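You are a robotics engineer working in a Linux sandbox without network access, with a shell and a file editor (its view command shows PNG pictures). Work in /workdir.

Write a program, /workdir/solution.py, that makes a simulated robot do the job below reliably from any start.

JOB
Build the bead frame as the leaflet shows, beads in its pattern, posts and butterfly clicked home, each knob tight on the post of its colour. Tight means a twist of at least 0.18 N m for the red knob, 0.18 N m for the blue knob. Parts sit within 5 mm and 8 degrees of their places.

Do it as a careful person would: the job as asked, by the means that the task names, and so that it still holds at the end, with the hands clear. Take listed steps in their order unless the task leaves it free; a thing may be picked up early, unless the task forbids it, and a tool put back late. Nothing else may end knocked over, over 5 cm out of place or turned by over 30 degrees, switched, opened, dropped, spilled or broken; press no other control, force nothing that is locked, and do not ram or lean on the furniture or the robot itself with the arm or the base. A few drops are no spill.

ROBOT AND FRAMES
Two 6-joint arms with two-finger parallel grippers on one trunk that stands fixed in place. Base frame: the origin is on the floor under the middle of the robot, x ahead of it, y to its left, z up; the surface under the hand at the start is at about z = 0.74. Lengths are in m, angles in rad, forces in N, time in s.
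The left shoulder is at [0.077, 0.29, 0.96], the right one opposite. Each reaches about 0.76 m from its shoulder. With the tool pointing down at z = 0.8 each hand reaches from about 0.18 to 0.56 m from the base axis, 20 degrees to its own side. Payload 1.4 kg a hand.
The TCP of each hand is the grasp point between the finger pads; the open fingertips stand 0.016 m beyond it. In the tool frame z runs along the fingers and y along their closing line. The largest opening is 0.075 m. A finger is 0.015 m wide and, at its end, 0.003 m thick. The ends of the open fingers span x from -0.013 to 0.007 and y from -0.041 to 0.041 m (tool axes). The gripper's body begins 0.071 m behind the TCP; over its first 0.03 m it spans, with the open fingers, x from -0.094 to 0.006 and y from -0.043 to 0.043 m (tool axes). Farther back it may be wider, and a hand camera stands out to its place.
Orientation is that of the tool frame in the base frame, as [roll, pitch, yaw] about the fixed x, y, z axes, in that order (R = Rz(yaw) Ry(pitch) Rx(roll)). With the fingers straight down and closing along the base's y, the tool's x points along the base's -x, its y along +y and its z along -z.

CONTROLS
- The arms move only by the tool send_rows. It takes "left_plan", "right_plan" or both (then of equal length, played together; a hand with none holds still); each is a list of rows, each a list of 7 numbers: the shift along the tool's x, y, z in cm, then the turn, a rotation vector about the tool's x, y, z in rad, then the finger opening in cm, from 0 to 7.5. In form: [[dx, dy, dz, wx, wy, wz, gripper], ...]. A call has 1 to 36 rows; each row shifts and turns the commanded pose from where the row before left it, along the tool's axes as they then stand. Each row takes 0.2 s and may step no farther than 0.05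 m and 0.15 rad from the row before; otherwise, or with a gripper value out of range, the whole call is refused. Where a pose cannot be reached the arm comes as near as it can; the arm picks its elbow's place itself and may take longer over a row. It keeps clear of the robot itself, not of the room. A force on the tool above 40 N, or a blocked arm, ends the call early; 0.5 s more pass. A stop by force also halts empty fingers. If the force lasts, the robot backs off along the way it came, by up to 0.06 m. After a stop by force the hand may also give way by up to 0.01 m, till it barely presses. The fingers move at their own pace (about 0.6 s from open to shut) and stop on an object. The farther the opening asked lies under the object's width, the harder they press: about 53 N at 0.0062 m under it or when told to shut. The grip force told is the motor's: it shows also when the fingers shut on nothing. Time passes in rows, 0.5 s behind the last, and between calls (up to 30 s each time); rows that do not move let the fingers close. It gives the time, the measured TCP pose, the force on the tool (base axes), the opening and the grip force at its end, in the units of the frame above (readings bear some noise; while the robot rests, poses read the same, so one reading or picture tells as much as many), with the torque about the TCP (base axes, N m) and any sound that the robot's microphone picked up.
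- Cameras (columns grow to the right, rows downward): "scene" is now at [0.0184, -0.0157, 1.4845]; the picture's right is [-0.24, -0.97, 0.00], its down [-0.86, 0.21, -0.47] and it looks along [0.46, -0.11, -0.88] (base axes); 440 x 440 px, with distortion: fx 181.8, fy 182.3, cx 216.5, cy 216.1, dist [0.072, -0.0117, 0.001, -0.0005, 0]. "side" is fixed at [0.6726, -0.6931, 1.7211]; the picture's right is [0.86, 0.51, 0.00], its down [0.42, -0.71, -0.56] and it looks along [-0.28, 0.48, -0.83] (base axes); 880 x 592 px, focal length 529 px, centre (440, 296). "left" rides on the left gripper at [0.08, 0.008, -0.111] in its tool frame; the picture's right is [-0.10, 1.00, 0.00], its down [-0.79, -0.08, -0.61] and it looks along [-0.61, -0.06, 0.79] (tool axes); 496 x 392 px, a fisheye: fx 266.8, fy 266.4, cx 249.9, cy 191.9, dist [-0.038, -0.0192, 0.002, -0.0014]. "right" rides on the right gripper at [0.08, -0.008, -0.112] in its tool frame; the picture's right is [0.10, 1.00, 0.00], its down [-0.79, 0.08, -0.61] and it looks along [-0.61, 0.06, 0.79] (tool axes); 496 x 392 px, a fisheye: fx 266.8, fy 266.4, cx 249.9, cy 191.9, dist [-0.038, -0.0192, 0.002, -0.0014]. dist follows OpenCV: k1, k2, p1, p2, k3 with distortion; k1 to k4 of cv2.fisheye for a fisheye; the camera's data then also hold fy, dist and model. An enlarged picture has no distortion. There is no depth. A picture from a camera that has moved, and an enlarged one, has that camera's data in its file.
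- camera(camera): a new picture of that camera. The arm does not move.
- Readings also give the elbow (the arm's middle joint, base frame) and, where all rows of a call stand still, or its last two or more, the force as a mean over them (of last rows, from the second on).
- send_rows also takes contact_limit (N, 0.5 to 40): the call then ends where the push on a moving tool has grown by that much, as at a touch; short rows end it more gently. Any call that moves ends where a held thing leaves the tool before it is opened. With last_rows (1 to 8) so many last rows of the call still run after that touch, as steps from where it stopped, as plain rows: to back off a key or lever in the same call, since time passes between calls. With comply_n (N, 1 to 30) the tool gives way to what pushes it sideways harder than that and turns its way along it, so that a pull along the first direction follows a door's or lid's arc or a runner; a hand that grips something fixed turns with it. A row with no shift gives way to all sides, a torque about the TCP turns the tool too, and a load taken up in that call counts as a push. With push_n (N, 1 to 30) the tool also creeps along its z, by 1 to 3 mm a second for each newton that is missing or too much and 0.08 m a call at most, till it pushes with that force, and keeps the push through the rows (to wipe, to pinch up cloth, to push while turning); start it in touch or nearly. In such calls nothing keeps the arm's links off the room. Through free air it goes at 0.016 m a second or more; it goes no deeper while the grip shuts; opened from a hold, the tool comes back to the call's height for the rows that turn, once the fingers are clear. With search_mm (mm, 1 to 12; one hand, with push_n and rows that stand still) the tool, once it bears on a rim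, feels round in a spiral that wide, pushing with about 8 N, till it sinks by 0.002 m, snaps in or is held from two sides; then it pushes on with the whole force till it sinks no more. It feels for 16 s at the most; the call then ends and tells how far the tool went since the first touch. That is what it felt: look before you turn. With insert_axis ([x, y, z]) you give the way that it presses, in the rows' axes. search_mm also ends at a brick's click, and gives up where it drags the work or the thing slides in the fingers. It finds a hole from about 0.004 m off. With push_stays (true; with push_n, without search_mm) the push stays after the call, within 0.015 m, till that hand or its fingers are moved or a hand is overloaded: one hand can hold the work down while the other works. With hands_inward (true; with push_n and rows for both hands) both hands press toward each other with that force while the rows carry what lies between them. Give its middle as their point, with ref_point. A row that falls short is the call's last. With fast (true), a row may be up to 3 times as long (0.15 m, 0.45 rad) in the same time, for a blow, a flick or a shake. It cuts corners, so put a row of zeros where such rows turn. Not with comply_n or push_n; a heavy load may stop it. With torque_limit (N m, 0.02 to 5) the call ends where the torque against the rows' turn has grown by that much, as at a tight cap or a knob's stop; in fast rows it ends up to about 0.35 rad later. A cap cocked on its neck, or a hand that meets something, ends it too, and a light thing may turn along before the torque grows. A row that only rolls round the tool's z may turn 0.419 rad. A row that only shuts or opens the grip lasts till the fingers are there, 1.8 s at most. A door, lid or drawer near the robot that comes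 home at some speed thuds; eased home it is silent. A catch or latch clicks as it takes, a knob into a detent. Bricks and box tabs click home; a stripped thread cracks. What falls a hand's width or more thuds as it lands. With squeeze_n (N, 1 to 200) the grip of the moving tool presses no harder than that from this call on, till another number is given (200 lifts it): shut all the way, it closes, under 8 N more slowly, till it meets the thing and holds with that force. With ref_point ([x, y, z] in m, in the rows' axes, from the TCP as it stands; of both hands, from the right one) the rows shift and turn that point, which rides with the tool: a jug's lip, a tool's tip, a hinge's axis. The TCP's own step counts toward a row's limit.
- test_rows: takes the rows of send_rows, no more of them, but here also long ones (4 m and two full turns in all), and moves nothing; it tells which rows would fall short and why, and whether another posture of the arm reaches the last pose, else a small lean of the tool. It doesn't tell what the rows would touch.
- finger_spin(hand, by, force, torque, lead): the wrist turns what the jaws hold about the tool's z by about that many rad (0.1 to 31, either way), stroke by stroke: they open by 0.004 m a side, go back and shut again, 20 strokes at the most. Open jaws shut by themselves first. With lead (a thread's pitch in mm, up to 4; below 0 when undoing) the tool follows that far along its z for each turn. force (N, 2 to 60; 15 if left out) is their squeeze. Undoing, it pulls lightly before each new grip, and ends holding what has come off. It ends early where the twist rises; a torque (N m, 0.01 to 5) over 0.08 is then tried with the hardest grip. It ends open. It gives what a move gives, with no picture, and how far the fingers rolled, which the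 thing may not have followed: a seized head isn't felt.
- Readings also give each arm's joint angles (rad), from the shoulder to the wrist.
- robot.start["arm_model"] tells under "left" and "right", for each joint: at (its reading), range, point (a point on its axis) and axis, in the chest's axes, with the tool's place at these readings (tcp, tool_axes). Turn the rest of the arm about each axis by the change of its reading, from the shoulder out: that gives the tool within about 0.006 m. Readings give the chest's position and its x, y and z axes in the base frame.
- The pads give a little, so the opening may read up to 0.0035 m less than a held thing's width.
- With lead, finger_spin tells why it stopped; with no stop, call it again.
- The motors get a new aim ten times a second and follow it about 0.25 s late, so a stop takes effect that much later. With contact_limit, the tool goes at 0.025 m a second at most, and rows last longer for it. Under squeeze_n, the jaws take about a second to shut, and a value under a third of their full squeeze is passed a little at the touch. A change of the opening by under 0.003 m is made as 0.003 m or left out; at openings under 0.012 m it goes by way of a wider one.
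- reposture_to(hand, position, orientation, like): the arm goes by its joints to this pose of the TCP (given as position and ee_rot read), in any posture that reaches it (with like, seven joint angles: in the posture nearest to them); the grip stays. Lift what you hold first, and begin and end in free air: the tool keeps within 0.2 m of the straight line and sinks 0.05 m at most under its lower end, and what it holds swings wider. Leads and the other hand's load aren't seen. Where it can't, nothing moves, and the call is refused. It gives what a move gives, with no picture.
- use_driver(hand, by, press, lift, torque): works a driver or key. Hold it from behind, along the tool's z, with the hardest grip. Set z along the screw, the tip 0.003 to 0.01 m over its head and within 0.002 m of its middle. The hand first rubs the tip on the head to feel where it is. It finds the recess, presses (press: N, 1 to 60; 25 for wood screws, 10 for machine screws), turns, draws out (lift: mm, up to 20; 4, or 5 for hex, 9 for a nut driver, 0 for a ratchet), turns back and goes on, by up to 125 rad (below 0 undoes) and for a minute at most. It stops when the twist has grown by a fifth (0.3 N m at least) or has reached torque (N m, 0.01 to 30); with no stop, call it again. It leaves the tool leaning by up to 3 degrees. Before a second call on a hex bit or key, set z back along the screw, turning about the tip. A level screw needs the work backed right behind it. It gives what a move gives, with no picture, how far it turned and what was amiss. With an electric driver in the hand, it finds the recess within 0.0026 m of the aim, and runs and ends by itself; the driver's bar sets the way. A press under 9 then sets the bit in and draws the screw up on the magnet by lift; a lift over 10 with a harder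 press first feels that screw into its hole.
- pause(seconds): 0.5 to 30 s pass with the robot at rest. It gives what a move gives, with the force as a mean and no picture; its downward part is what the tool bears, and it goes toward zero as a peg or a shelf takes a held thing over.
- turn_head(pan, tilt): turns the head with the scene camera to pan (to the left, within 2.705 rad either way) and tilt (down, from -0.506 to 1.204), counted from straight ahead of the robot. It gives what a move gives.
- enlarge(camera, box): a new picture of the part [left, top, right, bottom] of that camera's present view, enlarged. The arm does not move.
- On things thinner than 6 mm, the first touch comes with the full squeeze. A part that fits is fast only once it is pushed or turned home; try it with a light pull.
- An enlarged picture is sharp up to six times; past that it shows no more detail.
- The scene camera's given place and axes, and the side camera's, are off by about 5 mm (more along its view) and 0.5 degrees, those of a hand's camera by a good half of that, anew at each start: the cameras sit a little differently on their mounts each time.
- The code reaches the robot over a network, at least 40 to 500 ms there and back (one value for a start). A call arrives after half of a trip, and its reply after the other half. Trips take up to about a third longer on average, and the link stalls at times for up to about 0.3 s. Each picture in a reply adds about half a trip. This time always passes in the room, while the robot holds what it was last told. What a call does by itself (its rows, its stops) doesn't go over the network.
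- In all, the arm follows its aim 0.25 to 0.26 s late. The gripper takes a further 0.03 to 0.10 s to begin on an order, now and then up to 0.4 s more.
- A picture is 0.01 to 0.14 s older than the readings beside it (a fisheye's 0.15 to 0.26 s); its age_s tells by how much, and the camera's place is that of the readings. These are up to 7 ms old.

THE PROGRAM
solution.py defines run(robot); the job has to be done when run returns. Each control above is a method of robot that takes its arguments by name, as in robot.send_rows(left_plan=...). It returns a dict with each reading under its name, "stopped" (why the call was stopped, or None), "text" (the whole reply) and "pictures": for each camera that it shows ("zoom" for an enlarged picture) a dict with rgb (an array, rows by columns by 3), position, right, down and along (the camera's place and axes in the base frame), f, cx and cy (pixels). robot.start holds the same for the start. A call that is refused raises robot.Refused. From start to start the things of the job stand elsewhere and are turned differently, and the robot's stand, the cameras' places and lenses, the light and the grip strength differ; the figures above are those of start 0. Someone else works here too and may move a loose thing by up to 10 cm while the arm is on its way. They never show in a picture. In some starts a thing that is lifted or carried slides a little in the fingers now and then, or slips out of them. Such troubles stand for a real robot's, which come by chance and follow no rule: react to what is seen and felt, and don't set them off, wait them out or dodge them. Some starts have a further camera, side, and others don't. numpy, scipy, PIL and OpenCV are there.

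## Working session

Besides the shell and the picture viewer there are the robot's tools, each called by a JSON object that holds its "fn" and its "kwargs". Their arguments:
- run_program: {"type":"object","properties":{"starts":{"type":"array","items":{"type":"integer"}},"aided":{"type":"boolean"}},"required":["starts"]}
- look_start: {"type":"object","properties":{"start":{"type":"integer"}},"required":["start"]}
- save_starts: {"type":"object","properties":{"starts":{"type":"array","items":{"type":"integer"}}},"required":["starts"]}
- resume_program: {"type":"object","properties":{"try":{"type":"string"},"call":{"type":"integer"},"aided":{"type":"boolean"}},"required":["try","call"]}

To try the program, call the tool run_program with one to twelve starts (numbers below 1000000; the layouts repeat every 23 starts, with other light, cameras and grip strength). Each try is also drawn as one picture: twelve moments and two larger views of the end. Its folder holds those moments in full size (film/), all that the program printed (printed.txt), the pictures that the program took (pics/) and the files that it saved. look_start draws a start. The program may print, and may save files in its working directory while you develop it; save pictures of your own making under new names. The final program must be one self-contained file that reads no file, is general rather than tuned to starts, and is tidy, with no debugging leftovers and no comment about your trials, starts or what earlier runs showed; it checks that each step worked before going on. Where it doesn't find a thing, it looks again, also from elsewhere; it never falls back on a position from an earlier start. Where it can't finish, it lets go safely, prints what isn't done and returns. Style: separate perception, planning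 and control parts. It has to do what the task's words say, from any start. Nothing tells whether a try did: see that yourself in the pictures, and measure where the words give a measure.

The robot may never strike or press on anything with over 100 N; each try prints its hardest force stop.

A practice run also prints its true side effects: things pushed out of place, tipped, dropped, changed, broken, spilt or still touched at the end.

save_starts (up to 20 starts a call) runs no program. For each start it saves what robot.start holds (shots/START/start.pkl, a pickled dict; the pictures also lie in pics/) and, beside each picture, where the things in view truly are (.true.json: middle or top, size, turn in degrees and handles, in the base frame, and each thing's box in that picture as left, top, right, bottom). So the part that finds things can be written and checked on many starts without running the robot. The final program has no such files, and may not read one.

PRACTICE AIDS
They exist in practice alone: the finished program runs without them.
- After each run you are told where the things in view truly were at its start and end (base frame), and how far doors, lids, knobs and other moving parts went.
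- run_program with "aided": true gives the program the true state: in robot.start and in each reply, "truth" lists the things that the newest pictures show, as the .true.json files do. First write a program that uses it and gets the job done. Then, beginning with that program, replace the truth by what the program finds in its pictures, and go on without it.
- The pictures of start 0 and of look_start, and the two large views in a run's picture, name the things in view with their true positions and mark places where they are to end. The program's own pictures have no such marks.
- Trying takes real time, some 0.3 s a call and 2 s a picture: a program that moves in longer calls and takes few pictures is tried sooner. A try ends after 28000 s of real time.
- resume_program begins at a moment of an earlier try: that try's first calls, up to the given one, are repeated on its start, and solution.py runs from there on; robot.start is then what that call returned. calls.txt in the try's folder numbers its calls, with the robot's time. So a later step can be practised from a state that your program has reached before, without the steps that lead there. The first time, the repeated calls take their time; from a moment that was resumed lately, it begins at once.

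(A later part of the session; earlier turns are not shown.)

View /workdir/runs/055_start238/film.png

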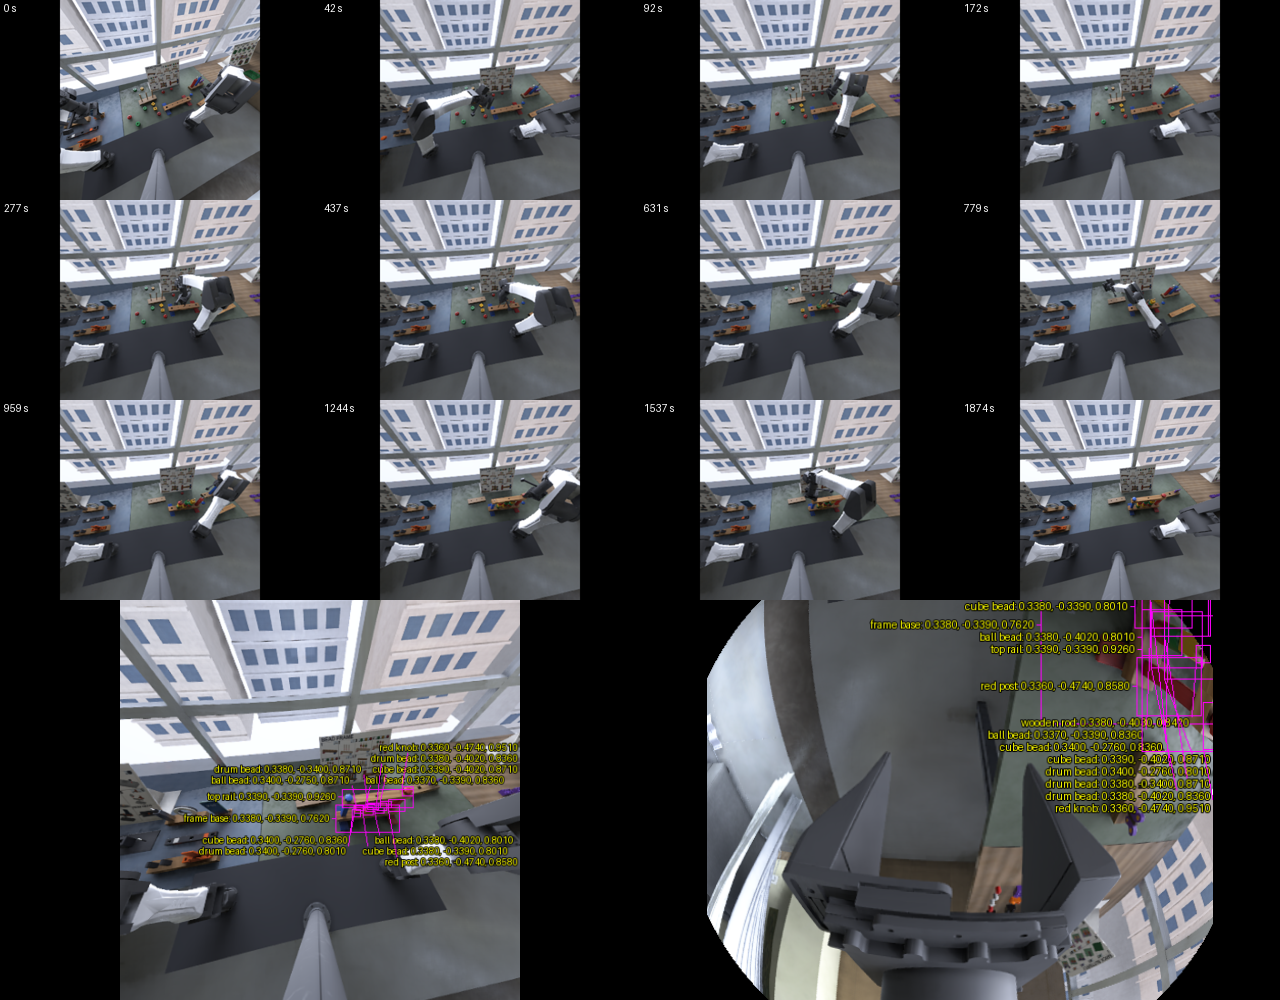

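```bash
cd /workdir && cat src/h_workshop.py
```

```text
# ======================================================================================
# The workshop: the looks and moves that every step is made of.
# ======================================================================================

ASTRAY = 0.025                           # a thing found farther than this from where it was seen needs a new plan


def box_corners(low, high):
    return np.array(list(itertools.product(*zip(low, high))), float)


def corners_of(thing):
    return apply(thing.pose, np.vstack([solid.bounds for solid in thing.shape.solids]))


def stray(shape, a, b):
    """How far the shape's farthest point moves from one pose to the other."""
    return np.linalg.norm(apply(a, shape.corners) - apply(b, shape.corners), axis=1).max()


def nearest_twin(thing, pose):
    """The turn that leaves the thing looking the same and brings it nearest to the pose."""
    twins = thing.shape.twins
    if thing.shape.order > 4:
        twins = twins[::thing.shape.order]
        rest = inverse(thing.pose)[None] @ pose
        twins = np.array([twin @ turn(Z * heading(inverse(twin) @ rest[0])) for twin in twins])
    return min(twins, key=lambda twin: gap(thing.pose @ twin, pose)[1])


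class Workshop:
    """Knows what is where on the table, and handles single things."""

    def __init__(self, robot):
        self.robot = robot
        self.arms = {hand: Arm(robot, hand) for hand in SIDES}
        self.models = {hand: arm.model for hand, arm in self.arms.items()}
        self.cameras = Cameras(robot, self.arms)
        self.things, self.table, self.base, self.pattern, self.leaflet_seen = [], None, None, None, None
        self.margin = 0.035
        self.touched = False                                    # till a hand has touched something, nothing has fallen over

    def others(self, *things):
        return [thing for thing in self.things if thing not in things]

    def loose(self, kind):
        return [thing for thing in self.things if thing.kind == kind and thing.seat is None]

    def stands_of(self, thing):
        return [stand for stand in self.loose("stand") if in_stand(thing) and overlaps(thing, [stand], 0.002)]

    def nearest_arm(self, point):
        return min(self.arms.values(), key=lambda arm: arm.model.reach(point))

    def room(self, arm, margin=None):
        things = self.others(arm.load.thing) if arm.load else self.things
        load = arm.load and (arm.load.thing, arm.load.pose)
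        return Room(arm.model, things, max(arm.width, arm.opening), load, margin or self.margin)

    # ---- moving ----

    def go(self, arm, joints):
        """Moves to a posture by a roomy way; failing that, it first edges out of where it is, then takes a narrow way."""
        route = self.room(arm).path(arm.joints, joints)
        if route is None and self.back_away(arm, 0.0, self.margin):
            route = self.room(arm).path(arm.joints, joints)
        for margin in (0.012, 0.005):
            route = self.room(arm, margin).path(arm.joints, joints) if route is None else route
        if route is None:
            raise Trouble(f"there is no clear way for the {arm.hand} arm")
        arm.follow(route)

    def travel(self, arm, joints):
        """Moves one arm through the open, with the other out of its way."""
        for other in self.arms.values():
            if other is not arm:
                self.park(other)
        self.go(arm, joints)

    def park(self, arm):
        """Takes the arm out of the head's view; a load stays over the table."""
        if arm.load:
            self.go(arm, WAITING)
        elif not arm.parked:
            self.go(arm, PARKED)

    def set_fingers(self, arm, opening):
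        """Opens or shuts empty fingers, at a place where nothing is in their way."""
        if Room(arm.model, self.things, np.linspace(arm.width, opening, 5)).clearance(arm.joints[None])[0] < 0.007:
            self.travel(arm, WAITING)
        arm.fingers(opening)

    def back_away(self, arm, least=0.01, roomy=ROOMY):
        way = self.room(arm).way_out(arm.pose, least, roomy)
        if way is not None:
            arm.glide(way)
        return way is not None

    # ---- looking ----

    def view_from_above(self):
        """The head's view of the whole table, for which the parked arms lean out of the way."""
        for arm in self.arms.values():
            self.park(arm)
        leaning = [arm for arm in self.arms.values() if arm.parked]
        for arm in leaning:
            arm.follow(np.array([arm.joints, LEANING]))
        tiles = [box_corners((x, y, TABLE), (x + 0.42, y + 0.42, TABLE)) for x in (0.1, 0.5) for y in (-1.0, -0.6, -0.2, 0.2)]
        views = [self.cameras.look("scene", tile, 0.01) for tile in tiles]
        for arm in leaning:
            arm.follow(np.array([arm.joints, PARKED]))
        return top_view(views)

    def read_leaflet(self):
        tiles = [box_corners((0.6, y, TABLE), (0.8, y + 0.6, TABLE + 0.3)) for y in (-0.75, -0.2)]
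        axes = LOOKING_DOWN @ turn(X * 50 * DEG)[:3, :3]
        views = [self.cameras.look("scene", tile) for tile in tiles]
        pose, _ = find_leaflet(stitch(views, axes, 600, (450, 220), (850, 420)))
        halves = [apply(pose @ SHEET_POSE, box_corners((0, y, 0), (0, y + SHEET[0] / 2, SHEET[1])))
                  for y in (-SHEET[0] / 2, 0)]
        views = [self.cameras.look("scene", half, 0.02) for half in halves]
        return read_pattern(stitch(views, axes, 1000, (750, 350), (1400, 700)), pose)

    def survey(self):
        """Reads the leaflet, and finds the table and what lies on it."""
        for arm in self.arms.values():
            if not arm.parked:
                arm.follow(np.array([arm.joints, np.r_[arm.joints[0], PARKED[1:]], PARKED]))
        for pan, tilt in ((0.0, 0.85), (0.25, 0.7), (-0.3, 0.7), HEAD):
            self.cameras.turn_head(pan, tilt)
            self.pattern, pose = self.read_leaflet()
            if self.pattern:
                break
        self.cameras.turn_head(*HEAD)
        top = self.view_from_above()
        self.table = find_table(top)
        self.leaflet_seen = level(pose)
        self.things = find_kit(top, [Thing("leaflet", self.leaflet_seen)], self.table)
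        if not self.pattern or not self.loose("base"):
            raise Trouble("the leaflet's pattern or the base is not to be made out")
        self.base = self.loose("base")[0]

    def look_again(self):
        """Finds the frame anew, and the loose things that have left their places."""
        top, leaflet = self.view_from_above(), self.loose("leaflet")[0]
        correction = self.cameras.pose("scene") @ inverse(self.cameras.head)
        leaflet.pose = grounded(correction @ self.leaflet_seen, self.leaflet_seen, leaflet.shape, top.eye)
        held = [arm.load.thing for arm in self.arms.values() if arm.load]
        built = [thing for thing in self.things if thing.seat is not None]
        kept = [thing for thing in self.others(self.base, *built)
                if thing is leaflet or thing in held or thing.faint and thing.sure
                or still_there(top, thing, self.others(thing))]
        if self.base not in held:
            pose = find_frame(top, self.frame_solids(built), self.base.pose, kept, self.table)
            if pose is None:
                raise Trouble("the frame is not to be found")
            self.set_base(pose)
        self.things = find_kit(top, kept + [self.base] + built, self.table, self.touched)

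    def take_stock(self):
        """Looks at the table anew, and searches for the parts that the head does not make out."""
        self.look_again()
        for kind, count in KIT.items():
            while len(self.loose(kind)) < count and (found := self.spot(kind, 0.2) or self.search(kind)):
                found.faint = True
                self.things.append(found)

    def spot(self, kind, least):
        """A further part of this kind that the head makes out with so much merit and a hand's camera confirms, or None."""
        hints = find_kind(self.view_from_above(), kind, 2, self.things, self.table, self.touched, least)
        return next((thing for thing in hints if self.make_sure(thing)), None)

    def search(self, kind):
        """A further part of this kind, or None. The hands' cameras look for it, first where the head sees least."""
        points, bodies = map_points(TABLE + 0.015)[::10, ::10].reshape(-1, 3), bodies_of(self.things)
        free = np.min([solid.distance(apply(inverse(pose), points)) for pose, solid in bodies], axis=0) > 0.01
        points = points[free & on_table(points, self.table) & (reaches(self.models, points).min(1) < 0.75)]
        unseen = np.where(hidden(self.cameras.pose("scene")[:3, 3], points, bodies + self.cameras.blinds("scene")), 1, 0.05)
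        near = np.linalg.norm(points[:, None] - points, axis=2) < 0.12
        for _ in range(14):
            middle = np.argmax(near @ unseen)
            arm = self.nearest_arm(points[middle])
            sought = points[near[middle] & (unseen > 0.3 * unseen[near[middle]].max())]
            for joints in lookouts(self.room(arm), sought, self.things, 1, 0.35):
                if self.room(arm).path(arm.joints, joints) is not None:
                    self.travel(arm, joints)
                    view = self.cameras.look(arm.hand, sought, 0.1)
                    if found := find_kind(view, kind, 1, self.things, self.table, self.touched):
                        return found[0]
                    in_view = sample(view.valid, view.pixels(points)) > 0.99
                    unseen[in_view & ~hidden(view.eye, points, bodies + view.blinds)] *= 0.02
            unseen[near[middle]] *= 0.4
        return None

    def make_sure(self, thing):
        """Looks from near by how a thing lies; false if it is not to be seen there."""
        arm = self.nearest_arm(thing.centre)
        for _ in self.viewpoints(arm, thing, 2, here=False):
            view = self.cameras.look(arm.hand, corners_of(thing), 0.03)
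            for found in find_kind(view, thing.kind, 1, self.others(thing), self.table, self.touched):
                log('  made sure', thing.kind, round(lean(thing.pose) / DEG), round(lean(found.pose) / DEG), round(found.merit, 2), mm(np.r_[found.centre - thing.centre, 0, 0, 0]))
                thing.pose, thing.sure = found.pose, True
                return True
        return False

    def calibrate(self, count):
        """Shows the base to all cameras, to learn how the arms and the cameras truly stand."""
        base, calibration = self.base, self.cameras.calibration
        others = bodies_of(self.others(base))
        for arm in self.arms.values():
            self.park(arm)
        overview = self.cameras.look("scene", corners_of(base), 0.02)
        first = fit_outline([overview], base.shape.solids, base.pose, spread(base.pose, [0.01] * 3, [0.03] * 3), others)
        if first.support < 0.5:
            raise Trouble("the base is not where it was seen")
        calibration.new_place(base.pose)
        calibration.add("scene", overview, first)

        def unmoved():
            again = self.cameras.look("scene", corners_of(base), 0.02)
            pose = again.pose @ inverse(overview.pose) @ first.pose
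            fit = fit_outline([again], base.shape.solids, pose, spread(pose, [0.0003] * 3, [0.001] * 3), others, 2.0)
            log('  unmoved', round(fit.merit, 2), round(first.merit, 2), fit.seen)
            return fit.seen > 60 and fit.merit > 0.8 * first.merit

        for arm in self.arms.values():
            todo = lookouts(self.room(arm), apply(base.pose, base.shape.skin[::25]), self.others(base), count)
            while todo:
                joints = todo.pop(int(np.argmin([np.abs(joints - arm.joints).max() for joints in todo])))
                if self.room(arm).path(arm.joints, joints) is None:
                    continue
                self.travel(arm, joints)
                view = self.cameras.look(arm.hand, corners_of(base), 0.04)
                if not unmoved():
                    self.park(arm)
                    if not unmoved():
                        raise Trouble("the base has been moved")
                doubt = spread(base.pose, [0.012] * 3, [0.05] * 3, pivot=view.eye)
                start = rough_match(view, base.shape.solids, base.pose, doubt, others)
                fit = fit_outline([view], base.shape.solids, base.pose, doubt, others, 16.0, start)
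                if fit.support > 0.5:
                    calibration.add(arm.hand, view, fit)
                    base.pose = calibration.solve()

    def measure(self, name, solids, pose, others, doubts, turns=(0,), also=()):
        """Fits solids to a new view, within the first of the doubts that will do, and then to close-ups if it is coarse.

        also holds views from other cameras that count as well.
        """
        corners = apply(pose, np.vstack([solid.bounds for solid in solids]))
        view, best = self.cameras.look(name, corners, 0.014), None
        for doubt in doubts:
            fit = locate([view, *also], solids, pose, doubt, others, turns)
            if best is None or fit.merit > (best[0].merit + 1) / 2 or fit.support > 0.5 > best[0].support:
                best = fit, doubt
            if best[0].merit > 0.85:
                break
        fit, doubt = best
        if fit.support < 0.5 or fit.seen < 15:
            return None
        if view.focal < 1.8 * self.cameras.lenses[name]["f"]:
            return self.refine(name, solids, pose, others, doubt, fit.pose, fit.pose, also)
        return fit.pose

    def refine(self, name, solids, pose, others, doubt, start, otherwise=None, also=()):
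        """Fits solids to close-ups, beginning at start and, if that does not do, at the pose that the doubt is about."""
        views, fits = self.cameras.close_ups(name, [(start, solid) for solid in solids], others), []
        for begin in (start, pose):
            if views and not any(fit.merit > 0.85 for fit in fits):
                fits.append(fit_outline([*views, *also], solids, pose, doubt, others, 8.0, begin))
        best = max(fits, key=lambda fit: fit.merit, default=None)
        return best.pose if best and best.support > 0.55 else otherwise

    def examine(self, name, thing, *doubts, also=()):
        """The thing's pose in a new view of the place where it should be, or None."""
        turns = np.array([0, 1, -1]) * 15 * DEG if "knob" in thing.kind else (0,)
        pose = self.measure(name, thing.shape.details, thing.pose, bodies_of(self.others(thing)), doubts, turns, also)
        return None if pose is None else pose @ nearest_twin(Thing(thing.kind, pose), thing.pose)

    def find_again(self, arm, thing):
        """Measures a resting thing with the hand's camera; false if it is not seen about where it was."""
        tilt = 0.05 if thing.kind in STAND_DEPTH else 0.01
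        if thing.seat is None:
            foot = apply(thing.pose, thing.shape.corners)[:, 2].min()
            floors = [TABLE + STAND_TOP - STAND_DEPTH[thing.kind]] if in_stand(thing) else []
            floors += [] if self.stands_of(thing) and floors else [TABLE]
            thing.pose = raised(thing.pose, min((floor - foot for floor in floors), key=abs))
        pose = self.examine(arm.hand, thing,
                            spread(thing.pose, (0.003, 0.003, 0.002), (0.006, 0.006, 0.06), pivot=thing.centre),
                            spread(thing.pose, (0.007, 0.007, 0.003), (tilt, tilt, 0.2), pivot=thing.centre))
        if pose is not None:
            thing.pose = pose
        return pose is not None

    def viewpoints(self, arm, thing, count, here=True):
        """Pauses here where the arm is, and then at further places from which its camera sees the thing."""
        if here and not arm.parked:
            yield
        points = apply(thing.pose, thing.shape.skin[::len(thing.shape.skin) // 40 + 1])
        for joints in lookouts(self.room(arm), points, self.others(thing), count, 0.3):
            if self.room(arm).path(arm.joints, joints) is not None:
                self.travel(arm, joints)
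                yield

    def check_load(self, arm, also=()):
        """Measures how the load sits between the fingers. It may have swung about the pads, or slid, mostly downward."""
        load, tool = arm.load, arm.pose
        axes = tool[:3, :3] @ spins(1, np.arctan2(-tool[2, 0], -tool[2, 2]))
        slides = (0.0015, 0.0015, 0.02), (0.0015, 0.002, 0.15), (0.003, 0.010, 0.05), (0.010, 0.015, 0.2)
        doubts = [spread(load.thing.pose, (aside, 0.001, down), (0.008, swing, 0.008), axes, tool[:3, 3])
                  for aside, down, swing in slides]
        pose = self.examine(arm.hand, load.thing, *doubts, also=also)
        if pose is not None:
            load.thing.pose, load.pose = pose, inverse(arm.pose) @ pose
        return pose is not None

    def hangs(self, arm, stand, height):
        """Whether the stand is seen so far above the table rather than on it."""
        view = self.cameras.look(arm.hand, corners_of(stand), 0.02)
        others = [(arm.load.thing.pose, solid) for solid in arm.load.thing.shape.solids]
        resting, hanging = (
            locate([view], stand.shape.solids, pose, spread(pose, [0.003] * 3, [tilt] * 3, pivot=arm.pose[:3, 3]), others)
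            for pose, tilt in ((stand.pose, 0.01), (raised(stand.pose, height), 0.05)))
        return hanging.pose[2, 3] > TABLE + 0.012 and hanging.merit > max(0.55, resting.merit + 0.15)

    def head_views(self, thing):
        """A view of the thing from the head, set right by the frame's top bar in it; none if that is hidden."""
        bar = next((rail for rail in self.things if rail.kind == "rail" and rail.seat is not None), self.base)
        view = self.cameras.look("scene", np.vstack([corners_of(thing), corners_of(bar)]), 0.01)
        doubt = spread(bar.pose, [0.003] * 3, [0.003] * 3)
        fit = fit_outline([view], bar.shape.details, bar.pose, doubt, bodies_of(self.others(bar)))
        log('  head view', mm(difference(fit.pose, bar.pose)), round(fit.support, 2), fit.seen)
        view.pose, view.play = bar.pose @ inverse(fit.pose) @ view.pose, 0.001 if thing.shape.tall else 0.0003
        return [view] if fit.support > 0.6 and fit.seen > 60 else []

    def watch_load(self, arm):
        """Measures with the head's camera where a long load is, at the height that the arm gives it."""
        load = arm.load
        pose = self.examine("scene", load.thing, spread(load.thing.pose, (0.003, 0.003, 0.0005), (0.003, 0.003, 0.02)))
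        if pose is not None:
            load.thing.pose, load.pose = pose, inverse(arm.pose) @ pose
        return pose is not None

    def set_base(self, pose):
        self.base.pose = pose
        for thing in self.things:
            if thing.seat is not None:
                thing.pose = pose @ thing.seat

    def frame_solids(self, parts):
        return self.base.shape.solids + [Solid(apply(thing.seat, solid.corners), solid.colour)
                                         for thing in parts for solid in thing.shape.details]

    def check_frame(self, name, just_seen=False):
        """Measures the base, with the posts and the rail if they are on it."""
        firm = [thing for thing in self.things if thing.seat is not None and thing.kind.endswith(("post", "rail"))]
        solids = self.frame_solids(firm)
        others, guess = bodies_of(self.others(self.base, *firm)), level(self.base.pose)
        doubt = spread(guess, (0.004, 0.004, 0.002), (0.006, 0.006, 0.015))
        pose = self.refine(name, solids, guess, others, doubt, self.base.pose) if just_seen else None
        if pose is None:
            pose = self.measure(name, solids, guess, others, [doubt])
        if pose is not None:
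            self.set_base(pose)
        return pose is not None

    # ---- handling ----

    def grip(self, plan):
        """Comes up to the thing, looking twice whether it is still there, and shuts the fingers on it."""
        arm, thing, seen = self.arms[plan.hand], plan.thing, plan.thing.centre
        self.set_fingers(arm, opening_for(plan.width))
        room, tool = self.room(arm), thing.pose @ plan.grasp
        stops = [inverse(tool) @ stop for least in (0.065, 0.03) if (stop := room.way_out(tool, least)) is not None]
        if not stops:
            raise Trouble(f"there is no way in to the {thing.kind}")
        self.travel(arm, arm.model.solve(tool @ stops[0]))
        found = self.find_again(arm, thing)
        if found and len(stops) > 1 and np.linalg.norm(thing.centre - seen) < ASTRAY:
            arm.creep(thing.pose @ plan.grasp @ stops[1])
            found = self.find_again(arm, thing)
        if not found or np.linalg.norm(thing.centre - seen) > ASTRAY:
            thing.failed_grasps.append(plan.grasp)
            thing.sure = found
            raise Trouble(f"the {thing.kind} is not where it was seen")
        tool, self.touched = thing.pose @ plan.grasp, True
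        arm.creep(*between(tool @ stops[-1], tool, 4))
        log('  gripping', mm(difference(arm.pose, tool)))
        if gap(arm.pose, tool)[0] < 0.007:
            arm.fingers(0)
        if abs(arm.width + 0.0015 - plan.width) > 0.005:
            thing.failed_grasps.append(plan.grasp)
            raise Trouble(f"the {arm.hand} hand has missed the {thing.kind}")
        return arm

    def take(self, plan):
        """Grips the thing and lifts it clear; if it sticks in its stand, both are set down again."""
        arm, thing = self.grip(plan), plan.thing
        tool, stands, middle = thing.pose @ plan.grasp, self.stands_of(thing), thing.centre
        lifted = raised(tool, lift_height(thing))
        way = wriggle(tool, thing) if in_stand(thing) else between(tool, lifted, 4)[:-1]
        arm.load = Load(thing, inverse(plan.grasp), plan.width)
        arm.glide(*way, lifted)
        if gap(arm.pose, lifted)[0] > 0.008:
            arm.creep(lifted, lifted)
        if stands and self.hangs(arm, stands[0], (arm.pose - tool)[2, 3]):
            arm.glide(tool, step=0.006)
            thing.failed_grasps.append(plan.grasp)
            self.let_go(arm)
            raise Trouble(f"the {thing.kind} sticks in its stand")
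        if stands and self.check_load(arm) and (slid := (arm.pose - tool)[2, 3] - (thing.centre - middle)[2]) > 0.004:
            log('SLID', slid)
            arm.glide(raised(lifted, slid))
        return arm

    def let_go(self, arm):
        """Opens the fingers a little and backs away."""
        arm.load = None
        arm.fingers(opening_for(arm.width, 0.0055))
        self.back_away(arm, 0.03)

    def put_down(self, arm, pose):
        self.travel(arm, arm.model.solve(raised(pose, 0.028) @ inverse(arm.load.pose)))
        self.check_load(arm)
        tool = pose @ inverse(arm.load.pose)
        lowest = min(apply(tool, solid.corners)[:, 2].min() for solid in gripper_solids(arm.width) + camera_solids(arm.hand))
        tool = raised(tool, max(-0.002, TABLE + 0.001 - lowest))
        arm.creep(raised(tool, 0.018), raised(tool, 0.010))
        arm.glide(tool, step=0.005)
        log('  putting', mm(difference(arm.pose, tool)))
        if gap(arm.pose, tool)[0] > 0.015:
            raise Trouble(f"the {arm.hand} hand does not get down to the table")
        thing = arm.load.thing
        arm.relax()
        arm.fingers(opening_for(arm.load.width, 0.0015))
        self.robot.pause(seconds=1)
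        self.let_go(arm)
        thing.pose, thing.faint = settled(thing.shape, pose), False
        if not any(self.find_again(arm, thing) for _ in self.viewpoints(arm, thing, 1)):
            thing.sure = False
            raise Trouble(f"the {thing.kind} has not stayed where it was put")

    def rake_into_reach(self, thing):
        """Rakes a thing over the table with the fingertips or a tall load; false if they cannot get there."""
        arm = self.nearest_arm(thing.centre)
        for _ in range(3):
            plan, seen = rake(arm.model, thing, self.others(thing, arm.load and arm.load.thing), arm.load), thing.centre
            if plan is None:
                return False
            tools, way = plan
            if not arm.load:
                self.set_fingers(arm, 0)
            self.travel(arm, arm.model.solve(tools[0]))
            if not self.find_again(arm, thing):
                thing.sure = False
                raise Trouble(f"the {thing.kind} is not where it was seen")
            if np.linalg.norm(thing.centre - seen) < 0.004:
                break
        tools, self.touched = frame(thing.centre - seen) @ tools, True
        log('  rake', thing.kind, thing.centre.round(3), round(np.arccos(-tools[0, 2, 2]) / DEG), apply(tools[0], Z * FINGERTIP) - thing.centre, way)
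        arm.creep(*tools[1:])
        thing.pose = frame(way) @ thing.pose
        if not self.find_again(arm, thing):
            raise Trouble(f"the {thing.kind} has not come along")
        return True

    def recover(self):
        """Gets the hands clear after a mishap, and looks at the table anew."""
        for arm in self.arms.values():
            if arm.load and arm.width < arm.load.width - 0.008:
                self.things.remove(arm.load.thing)
                arm.load = None
            if not arm.parked:
                if not arm.load and arm.opening == 0:
                    arm.fingers(opening_for(arm.width, 0.006))
                self.back_away(arm, 0.0)
        self.look_again()
```

```bash
cd /workdir && cat src/g_control.py
```

```text
# ======================================================================================
# Control: the arms and the cameras.
# ======================================================================================

class Trouble(Exception):
    """A step went wrong in a way that a new look may mend."""


def read_pose(reply, hand):
    return frame(reply[hand + "_position"], Rotation.from_euler("xyz", reply[hand + "_ee_rot"]).as_matrix())


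class Arm:
    """One arm. Its methods take true poses; the commands are given in terms of the readings."""

    def __init__(self, robot, hand):
        self.robot, self.hand, self.load = robot, hand, None
        self.note(robot.start)
        self.model = ArmModel(hand, inverse(self.reading) @ given_pose(robot.start["pictures"][hand]))
        self.opening, self.snaps = WIDEST, 0
        self.start_afresh()

    def start_afresh(self):
        """Takes the command to be where the arm is, without trim for friction or bracing for a push."""
        self.command, self.trim, self.bracing = self.reading, np.zeros(6), np.eye(4)

    def note(self, reply):
        self.reading, self.width = read_pose(reply, self.hand), reply[self.hand + "_width"]
        if self.load:
            self.load.thing.pose = self.pose @ self.load.pose

    @property
    def joints(self):
        return self.model.true_joints(solve_joints(self.hand, self.reading))

    @property
    def pose(self):
        return self.model.tool(self.joints)

    @property
    def parked(self):
        return np.abs(self.joints - PARKED).max() < 0.15

    @property
    def downward(self):
        """The direction in the readings that truly leads straight down."""
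        high, low = self.model.reading(self.model.solve(np.array([self.pose, raised(self.pose, -0.005)])))
        return unit(low[:3, 3] - high[:3, 3])

    def at(self, thing):
        return np.linalg.norm(self.pose[:3, 3] - thing.centre) < 0.03

    def rows_through(self, commands):
        steps = [inverse(a) @ b for a, b in zip(commands, commands[1:])]
        rows = [[*step[:3, 3] * 100, *rotation_vector(step[:3, :3]), self.opening * 100] for step in steps]
        return {self.hand + "_plan": np.array(rows, float).tolist()}

    def finish(self, reply, options):
        """Takes in a reply; where the robot went its own way, later rows start from where it is."""
        self.note(reply)
        self.snaps += "snap" in reply["text"]
        if "push_n" in options:
            self.command = frame(self.downward * (self.command[2, 3] - self.reading[2, 3])) @ self.command
            self.trim[2] = 0
        if reply["stopped"] or "search_mm" in options or gap(self.reading, self.command)[0] > 0.04:
            self.start_afresh()
        if self.load and self.opening == 0 and self.width < self.load.width - 0.008:
            raise Trouble(f"the {self.load.thing.kind} has slipped out of the {self.hand} hand")

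    def send(self, commands, **options):
        for first in range(0, len(commands), 36):
            part = [self.command, *commands[first:first + 36]]
            reply = self.robot.send_rows(**self.rows_through(part), **options)
            self.command = part[-1]
            self.finish(reply, options)
            if reply["stopped"]:
                break
        return reply

    def commands_along(self, route):
        """A command for each row of a move through postures, slowing down at each of them."""
        commands = []
        for a, b in zip(route, route[1:]):
            fine = np.linspace(0, 1, 40)
            tools = forward(self.hand, a + (b - a) * fine[:, None])[0]
            turns = np.linalg.norm(rotation_vector(np.swapaxes(tools[:-1, :3, :3], 1, 2) @ tools[1:, :3, :3]), axis=1)
            rows = np.maximum(np.linalg.norm(np.diff(tools[:, :3, 3], axis=0), axis=1) / 0.04, turns / 0.125)
            rows = np.r_[0, np.cumsum(np.maximum(rows, np.abs(b - a).max() / 39 / 0.2))] + 1e-9 * fine
            count = int(rows[-1] + 2.2)
            speeds = np.minimum(1, np.minimum(np.arange(count), np.arange(count)[::-1]) * 0.5 + 0.4)
            shares = np.interp(np.cumsum(speeds) / speeds.sum() * rows[-1], rows, fine)
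            commands += list(self.model.reading(a + (b - a) * shares[:, None]))
        return commands

    def follow(self, route):
        self.start_afresh()
        reply = self.send(self.commands_along(route))
        if reply["stopped"] or gap(self.pose, self.model.tool(route[-1]))[0] > 0.04:
            raise Trouble(f"the {self.hand} arm was held up on its way")

    def glide(self, *poses, step=0.014, swing=0.08, **options):
        """Moves in straight lines through the poses."""
        commands, last = [], self.command
        for pose in poses:
            joints = self.model.solve(pose)
            if self.model.slack(joints) < -0.12:
                raise Trouble(f"a pose is out of the {self.hand} arm's reach")
            command = nudged(self.model.reading(joints), self.trim)
            distance, angle = gap(command, last)
            commands += list(between(last, command, int(max(distance / step, angle / swing)) + 1))
            last = command
        return self.send(commands, **options)

    def creep(self, *poses):
        """Moves through poses one call at a time, making up for friction and load from what the readings show."""
        for pose in poses:
            self.glide(pose)
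            limit = np.repeat((0.03, 0.08), 3)
            miss = difference(pose, self.pose)
            self.trim = np.clip(self.trim + miss * np.where(np.abs(miss) > 0.1 * limit, 0.9, 0.6), -limit, limit)

    def relax(self):
        """Takes the load off whatever the hand bears on."""
        self.trim = np.zeros(6)
        self.glide(self.pose)

    def fingers(self, opening):
        self.opening = opening
        return self.send([self.command])

    def pushing(self, force):
        """The options for a push straight down with this force."""
        return {"push_n": force, "insert_axis": [float(v) for v in self.downward @ (self.command @ self.bracing)[:3, :3]]}

    def press(self, force, search=None, rows=5):
        """Pushes straight down, feeling round for a hole if search (mm) is given."""
        return self.send([self.command] * rows, **self.pushing(force), **({"search_mm": search} if search else {}))

    def brace(self, force):
        """Winds each soft joint up by as much as it gives under this downward push, so that the push stays straight."""
        joints = solve_joints(self.hand, self.reading)
        wound = forward(self.hand, joints - force * joint_effects(self.hand, joints)[:, 2] / STIFFNESS)[0]
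        before, self.bracing = self.bracing, inverse(self.reading) @ wound
        rows = self.rows_through([before, *between(before, self.bracing, 3 + int(gap(before, self.bracing)[0] / 0.015))])
        self.finish(self.robot.send_rows(**rows), {})


class Cameras:
    def __init__(self, robot, arms):
        self.robot, self.arms = robot, arms
        self.lenses = {name: robot.start["pictures"][name] for name in GREY_PATCH}
        self.gains = {name: white_balance(name, picture) for name, picture in self.lenses.items()}
        self.calibration = Calibration({hand: arm.model for hand, arm in arms.items()})
        self.head = given_pose(self.lenses["scene"])

    def turn_head(self, pan, tilt):
        self.robot.turn_head(pan=pan, tilt=tilt)
        self.head = given_pose(self.robot.camera(camera="scene")["pictures"]["scene"])

    def pose(self, name):
        reading = self.head if name == "scene" else solve_joints(name, self.arms[name].reading)
        return self.calibration.camera_pose(name, reading)

    def blinds(self, name):
        """The robot's own bodies that may hide things from this camera."""
        if name in self.arms:
            return [(self.arms[name].pose, solid) for solid in gripper_solids(self.arms[name].width)]
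        return [body for arm in self.arms.values() for body in arm_bodies(arm.model, arm.joints, arm.width)]

    def close_ups(self, name, bodies, others, most=4):
        """Sharp views that together show most of the visible outline of the bodies."""
        lens, arm, blinds = self.lenses[name], self.arms.get(name), self.blinds(name)
        points = outline(blank_view(self.pose(name), blinds), bodies, others + blinds)[0]
        pixels = lens_pixels(lens, apply(inverse(self.pose(name)), points))
        left = ((pixels > 5) & (pixels < np.array(lens["rgb"].shape[1::-1]) - 5)).all(1)
        tiles, views = np.abs(pixels[:, None] - pixels).max(2) < (75 if arm else 40), []
        while len(views) < most and left.sum() > 8 and (tiles & left).sum(1).max() > 8:
            tile = tiles[np.argmax((tiles & left).sum(1))] & left
            views.append(self.look(name, points[tile], 0.006))
            left &= ~tile
        return views

    def look(self, name, points, pad=0.0):
        """An enlarged view of the points, with pad metres to spare around them."""
        lens, local = self.lenses[name], apply(inverse(self.pose(name)), points)
        size = np.array(lens["rgb"].shape[1::-1])
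        pixels = np.clip(lens_pixels(lens, local), 0, size)
        half = np.ptp(pixels, axis=0).max() / 2 + pad * lens["f"] / np.linalg.norm(local, axis=1).mean()
        half = int(np.clip(half, size.max() / 12 + 1, size.min() / 2))
        middle = np.clip((pixels.min(0) + pixels.max(0)) / 2, half, size - half).astype(int)
        box = [int(v) for v in (*middle - half, *middle + half)]
        for _ in range(3):
            picture = self.robot.enlarge(camera=name, box=box)["pictures"]["zoom"]
            reading = given_pose(picture)
            if name == "scene":
                break
            arm = self.arms[name]
            before, arm.reading = arm.reading, reading @ inverse(arm.model.given_mount)
            reading = solve_joints(name, arm.reading)
            if gap(before, arm.reading)[0] < 0.0005:
                break
        view = View(picture["rgb"] * self.gains[name], picture["f"], (picture["cx"] - 0.5, picture["cy"] - 0.5),
                    self.calibration.camera_pose(name, reading), self.blinds(name))
        view.reading = reading
        return view
```

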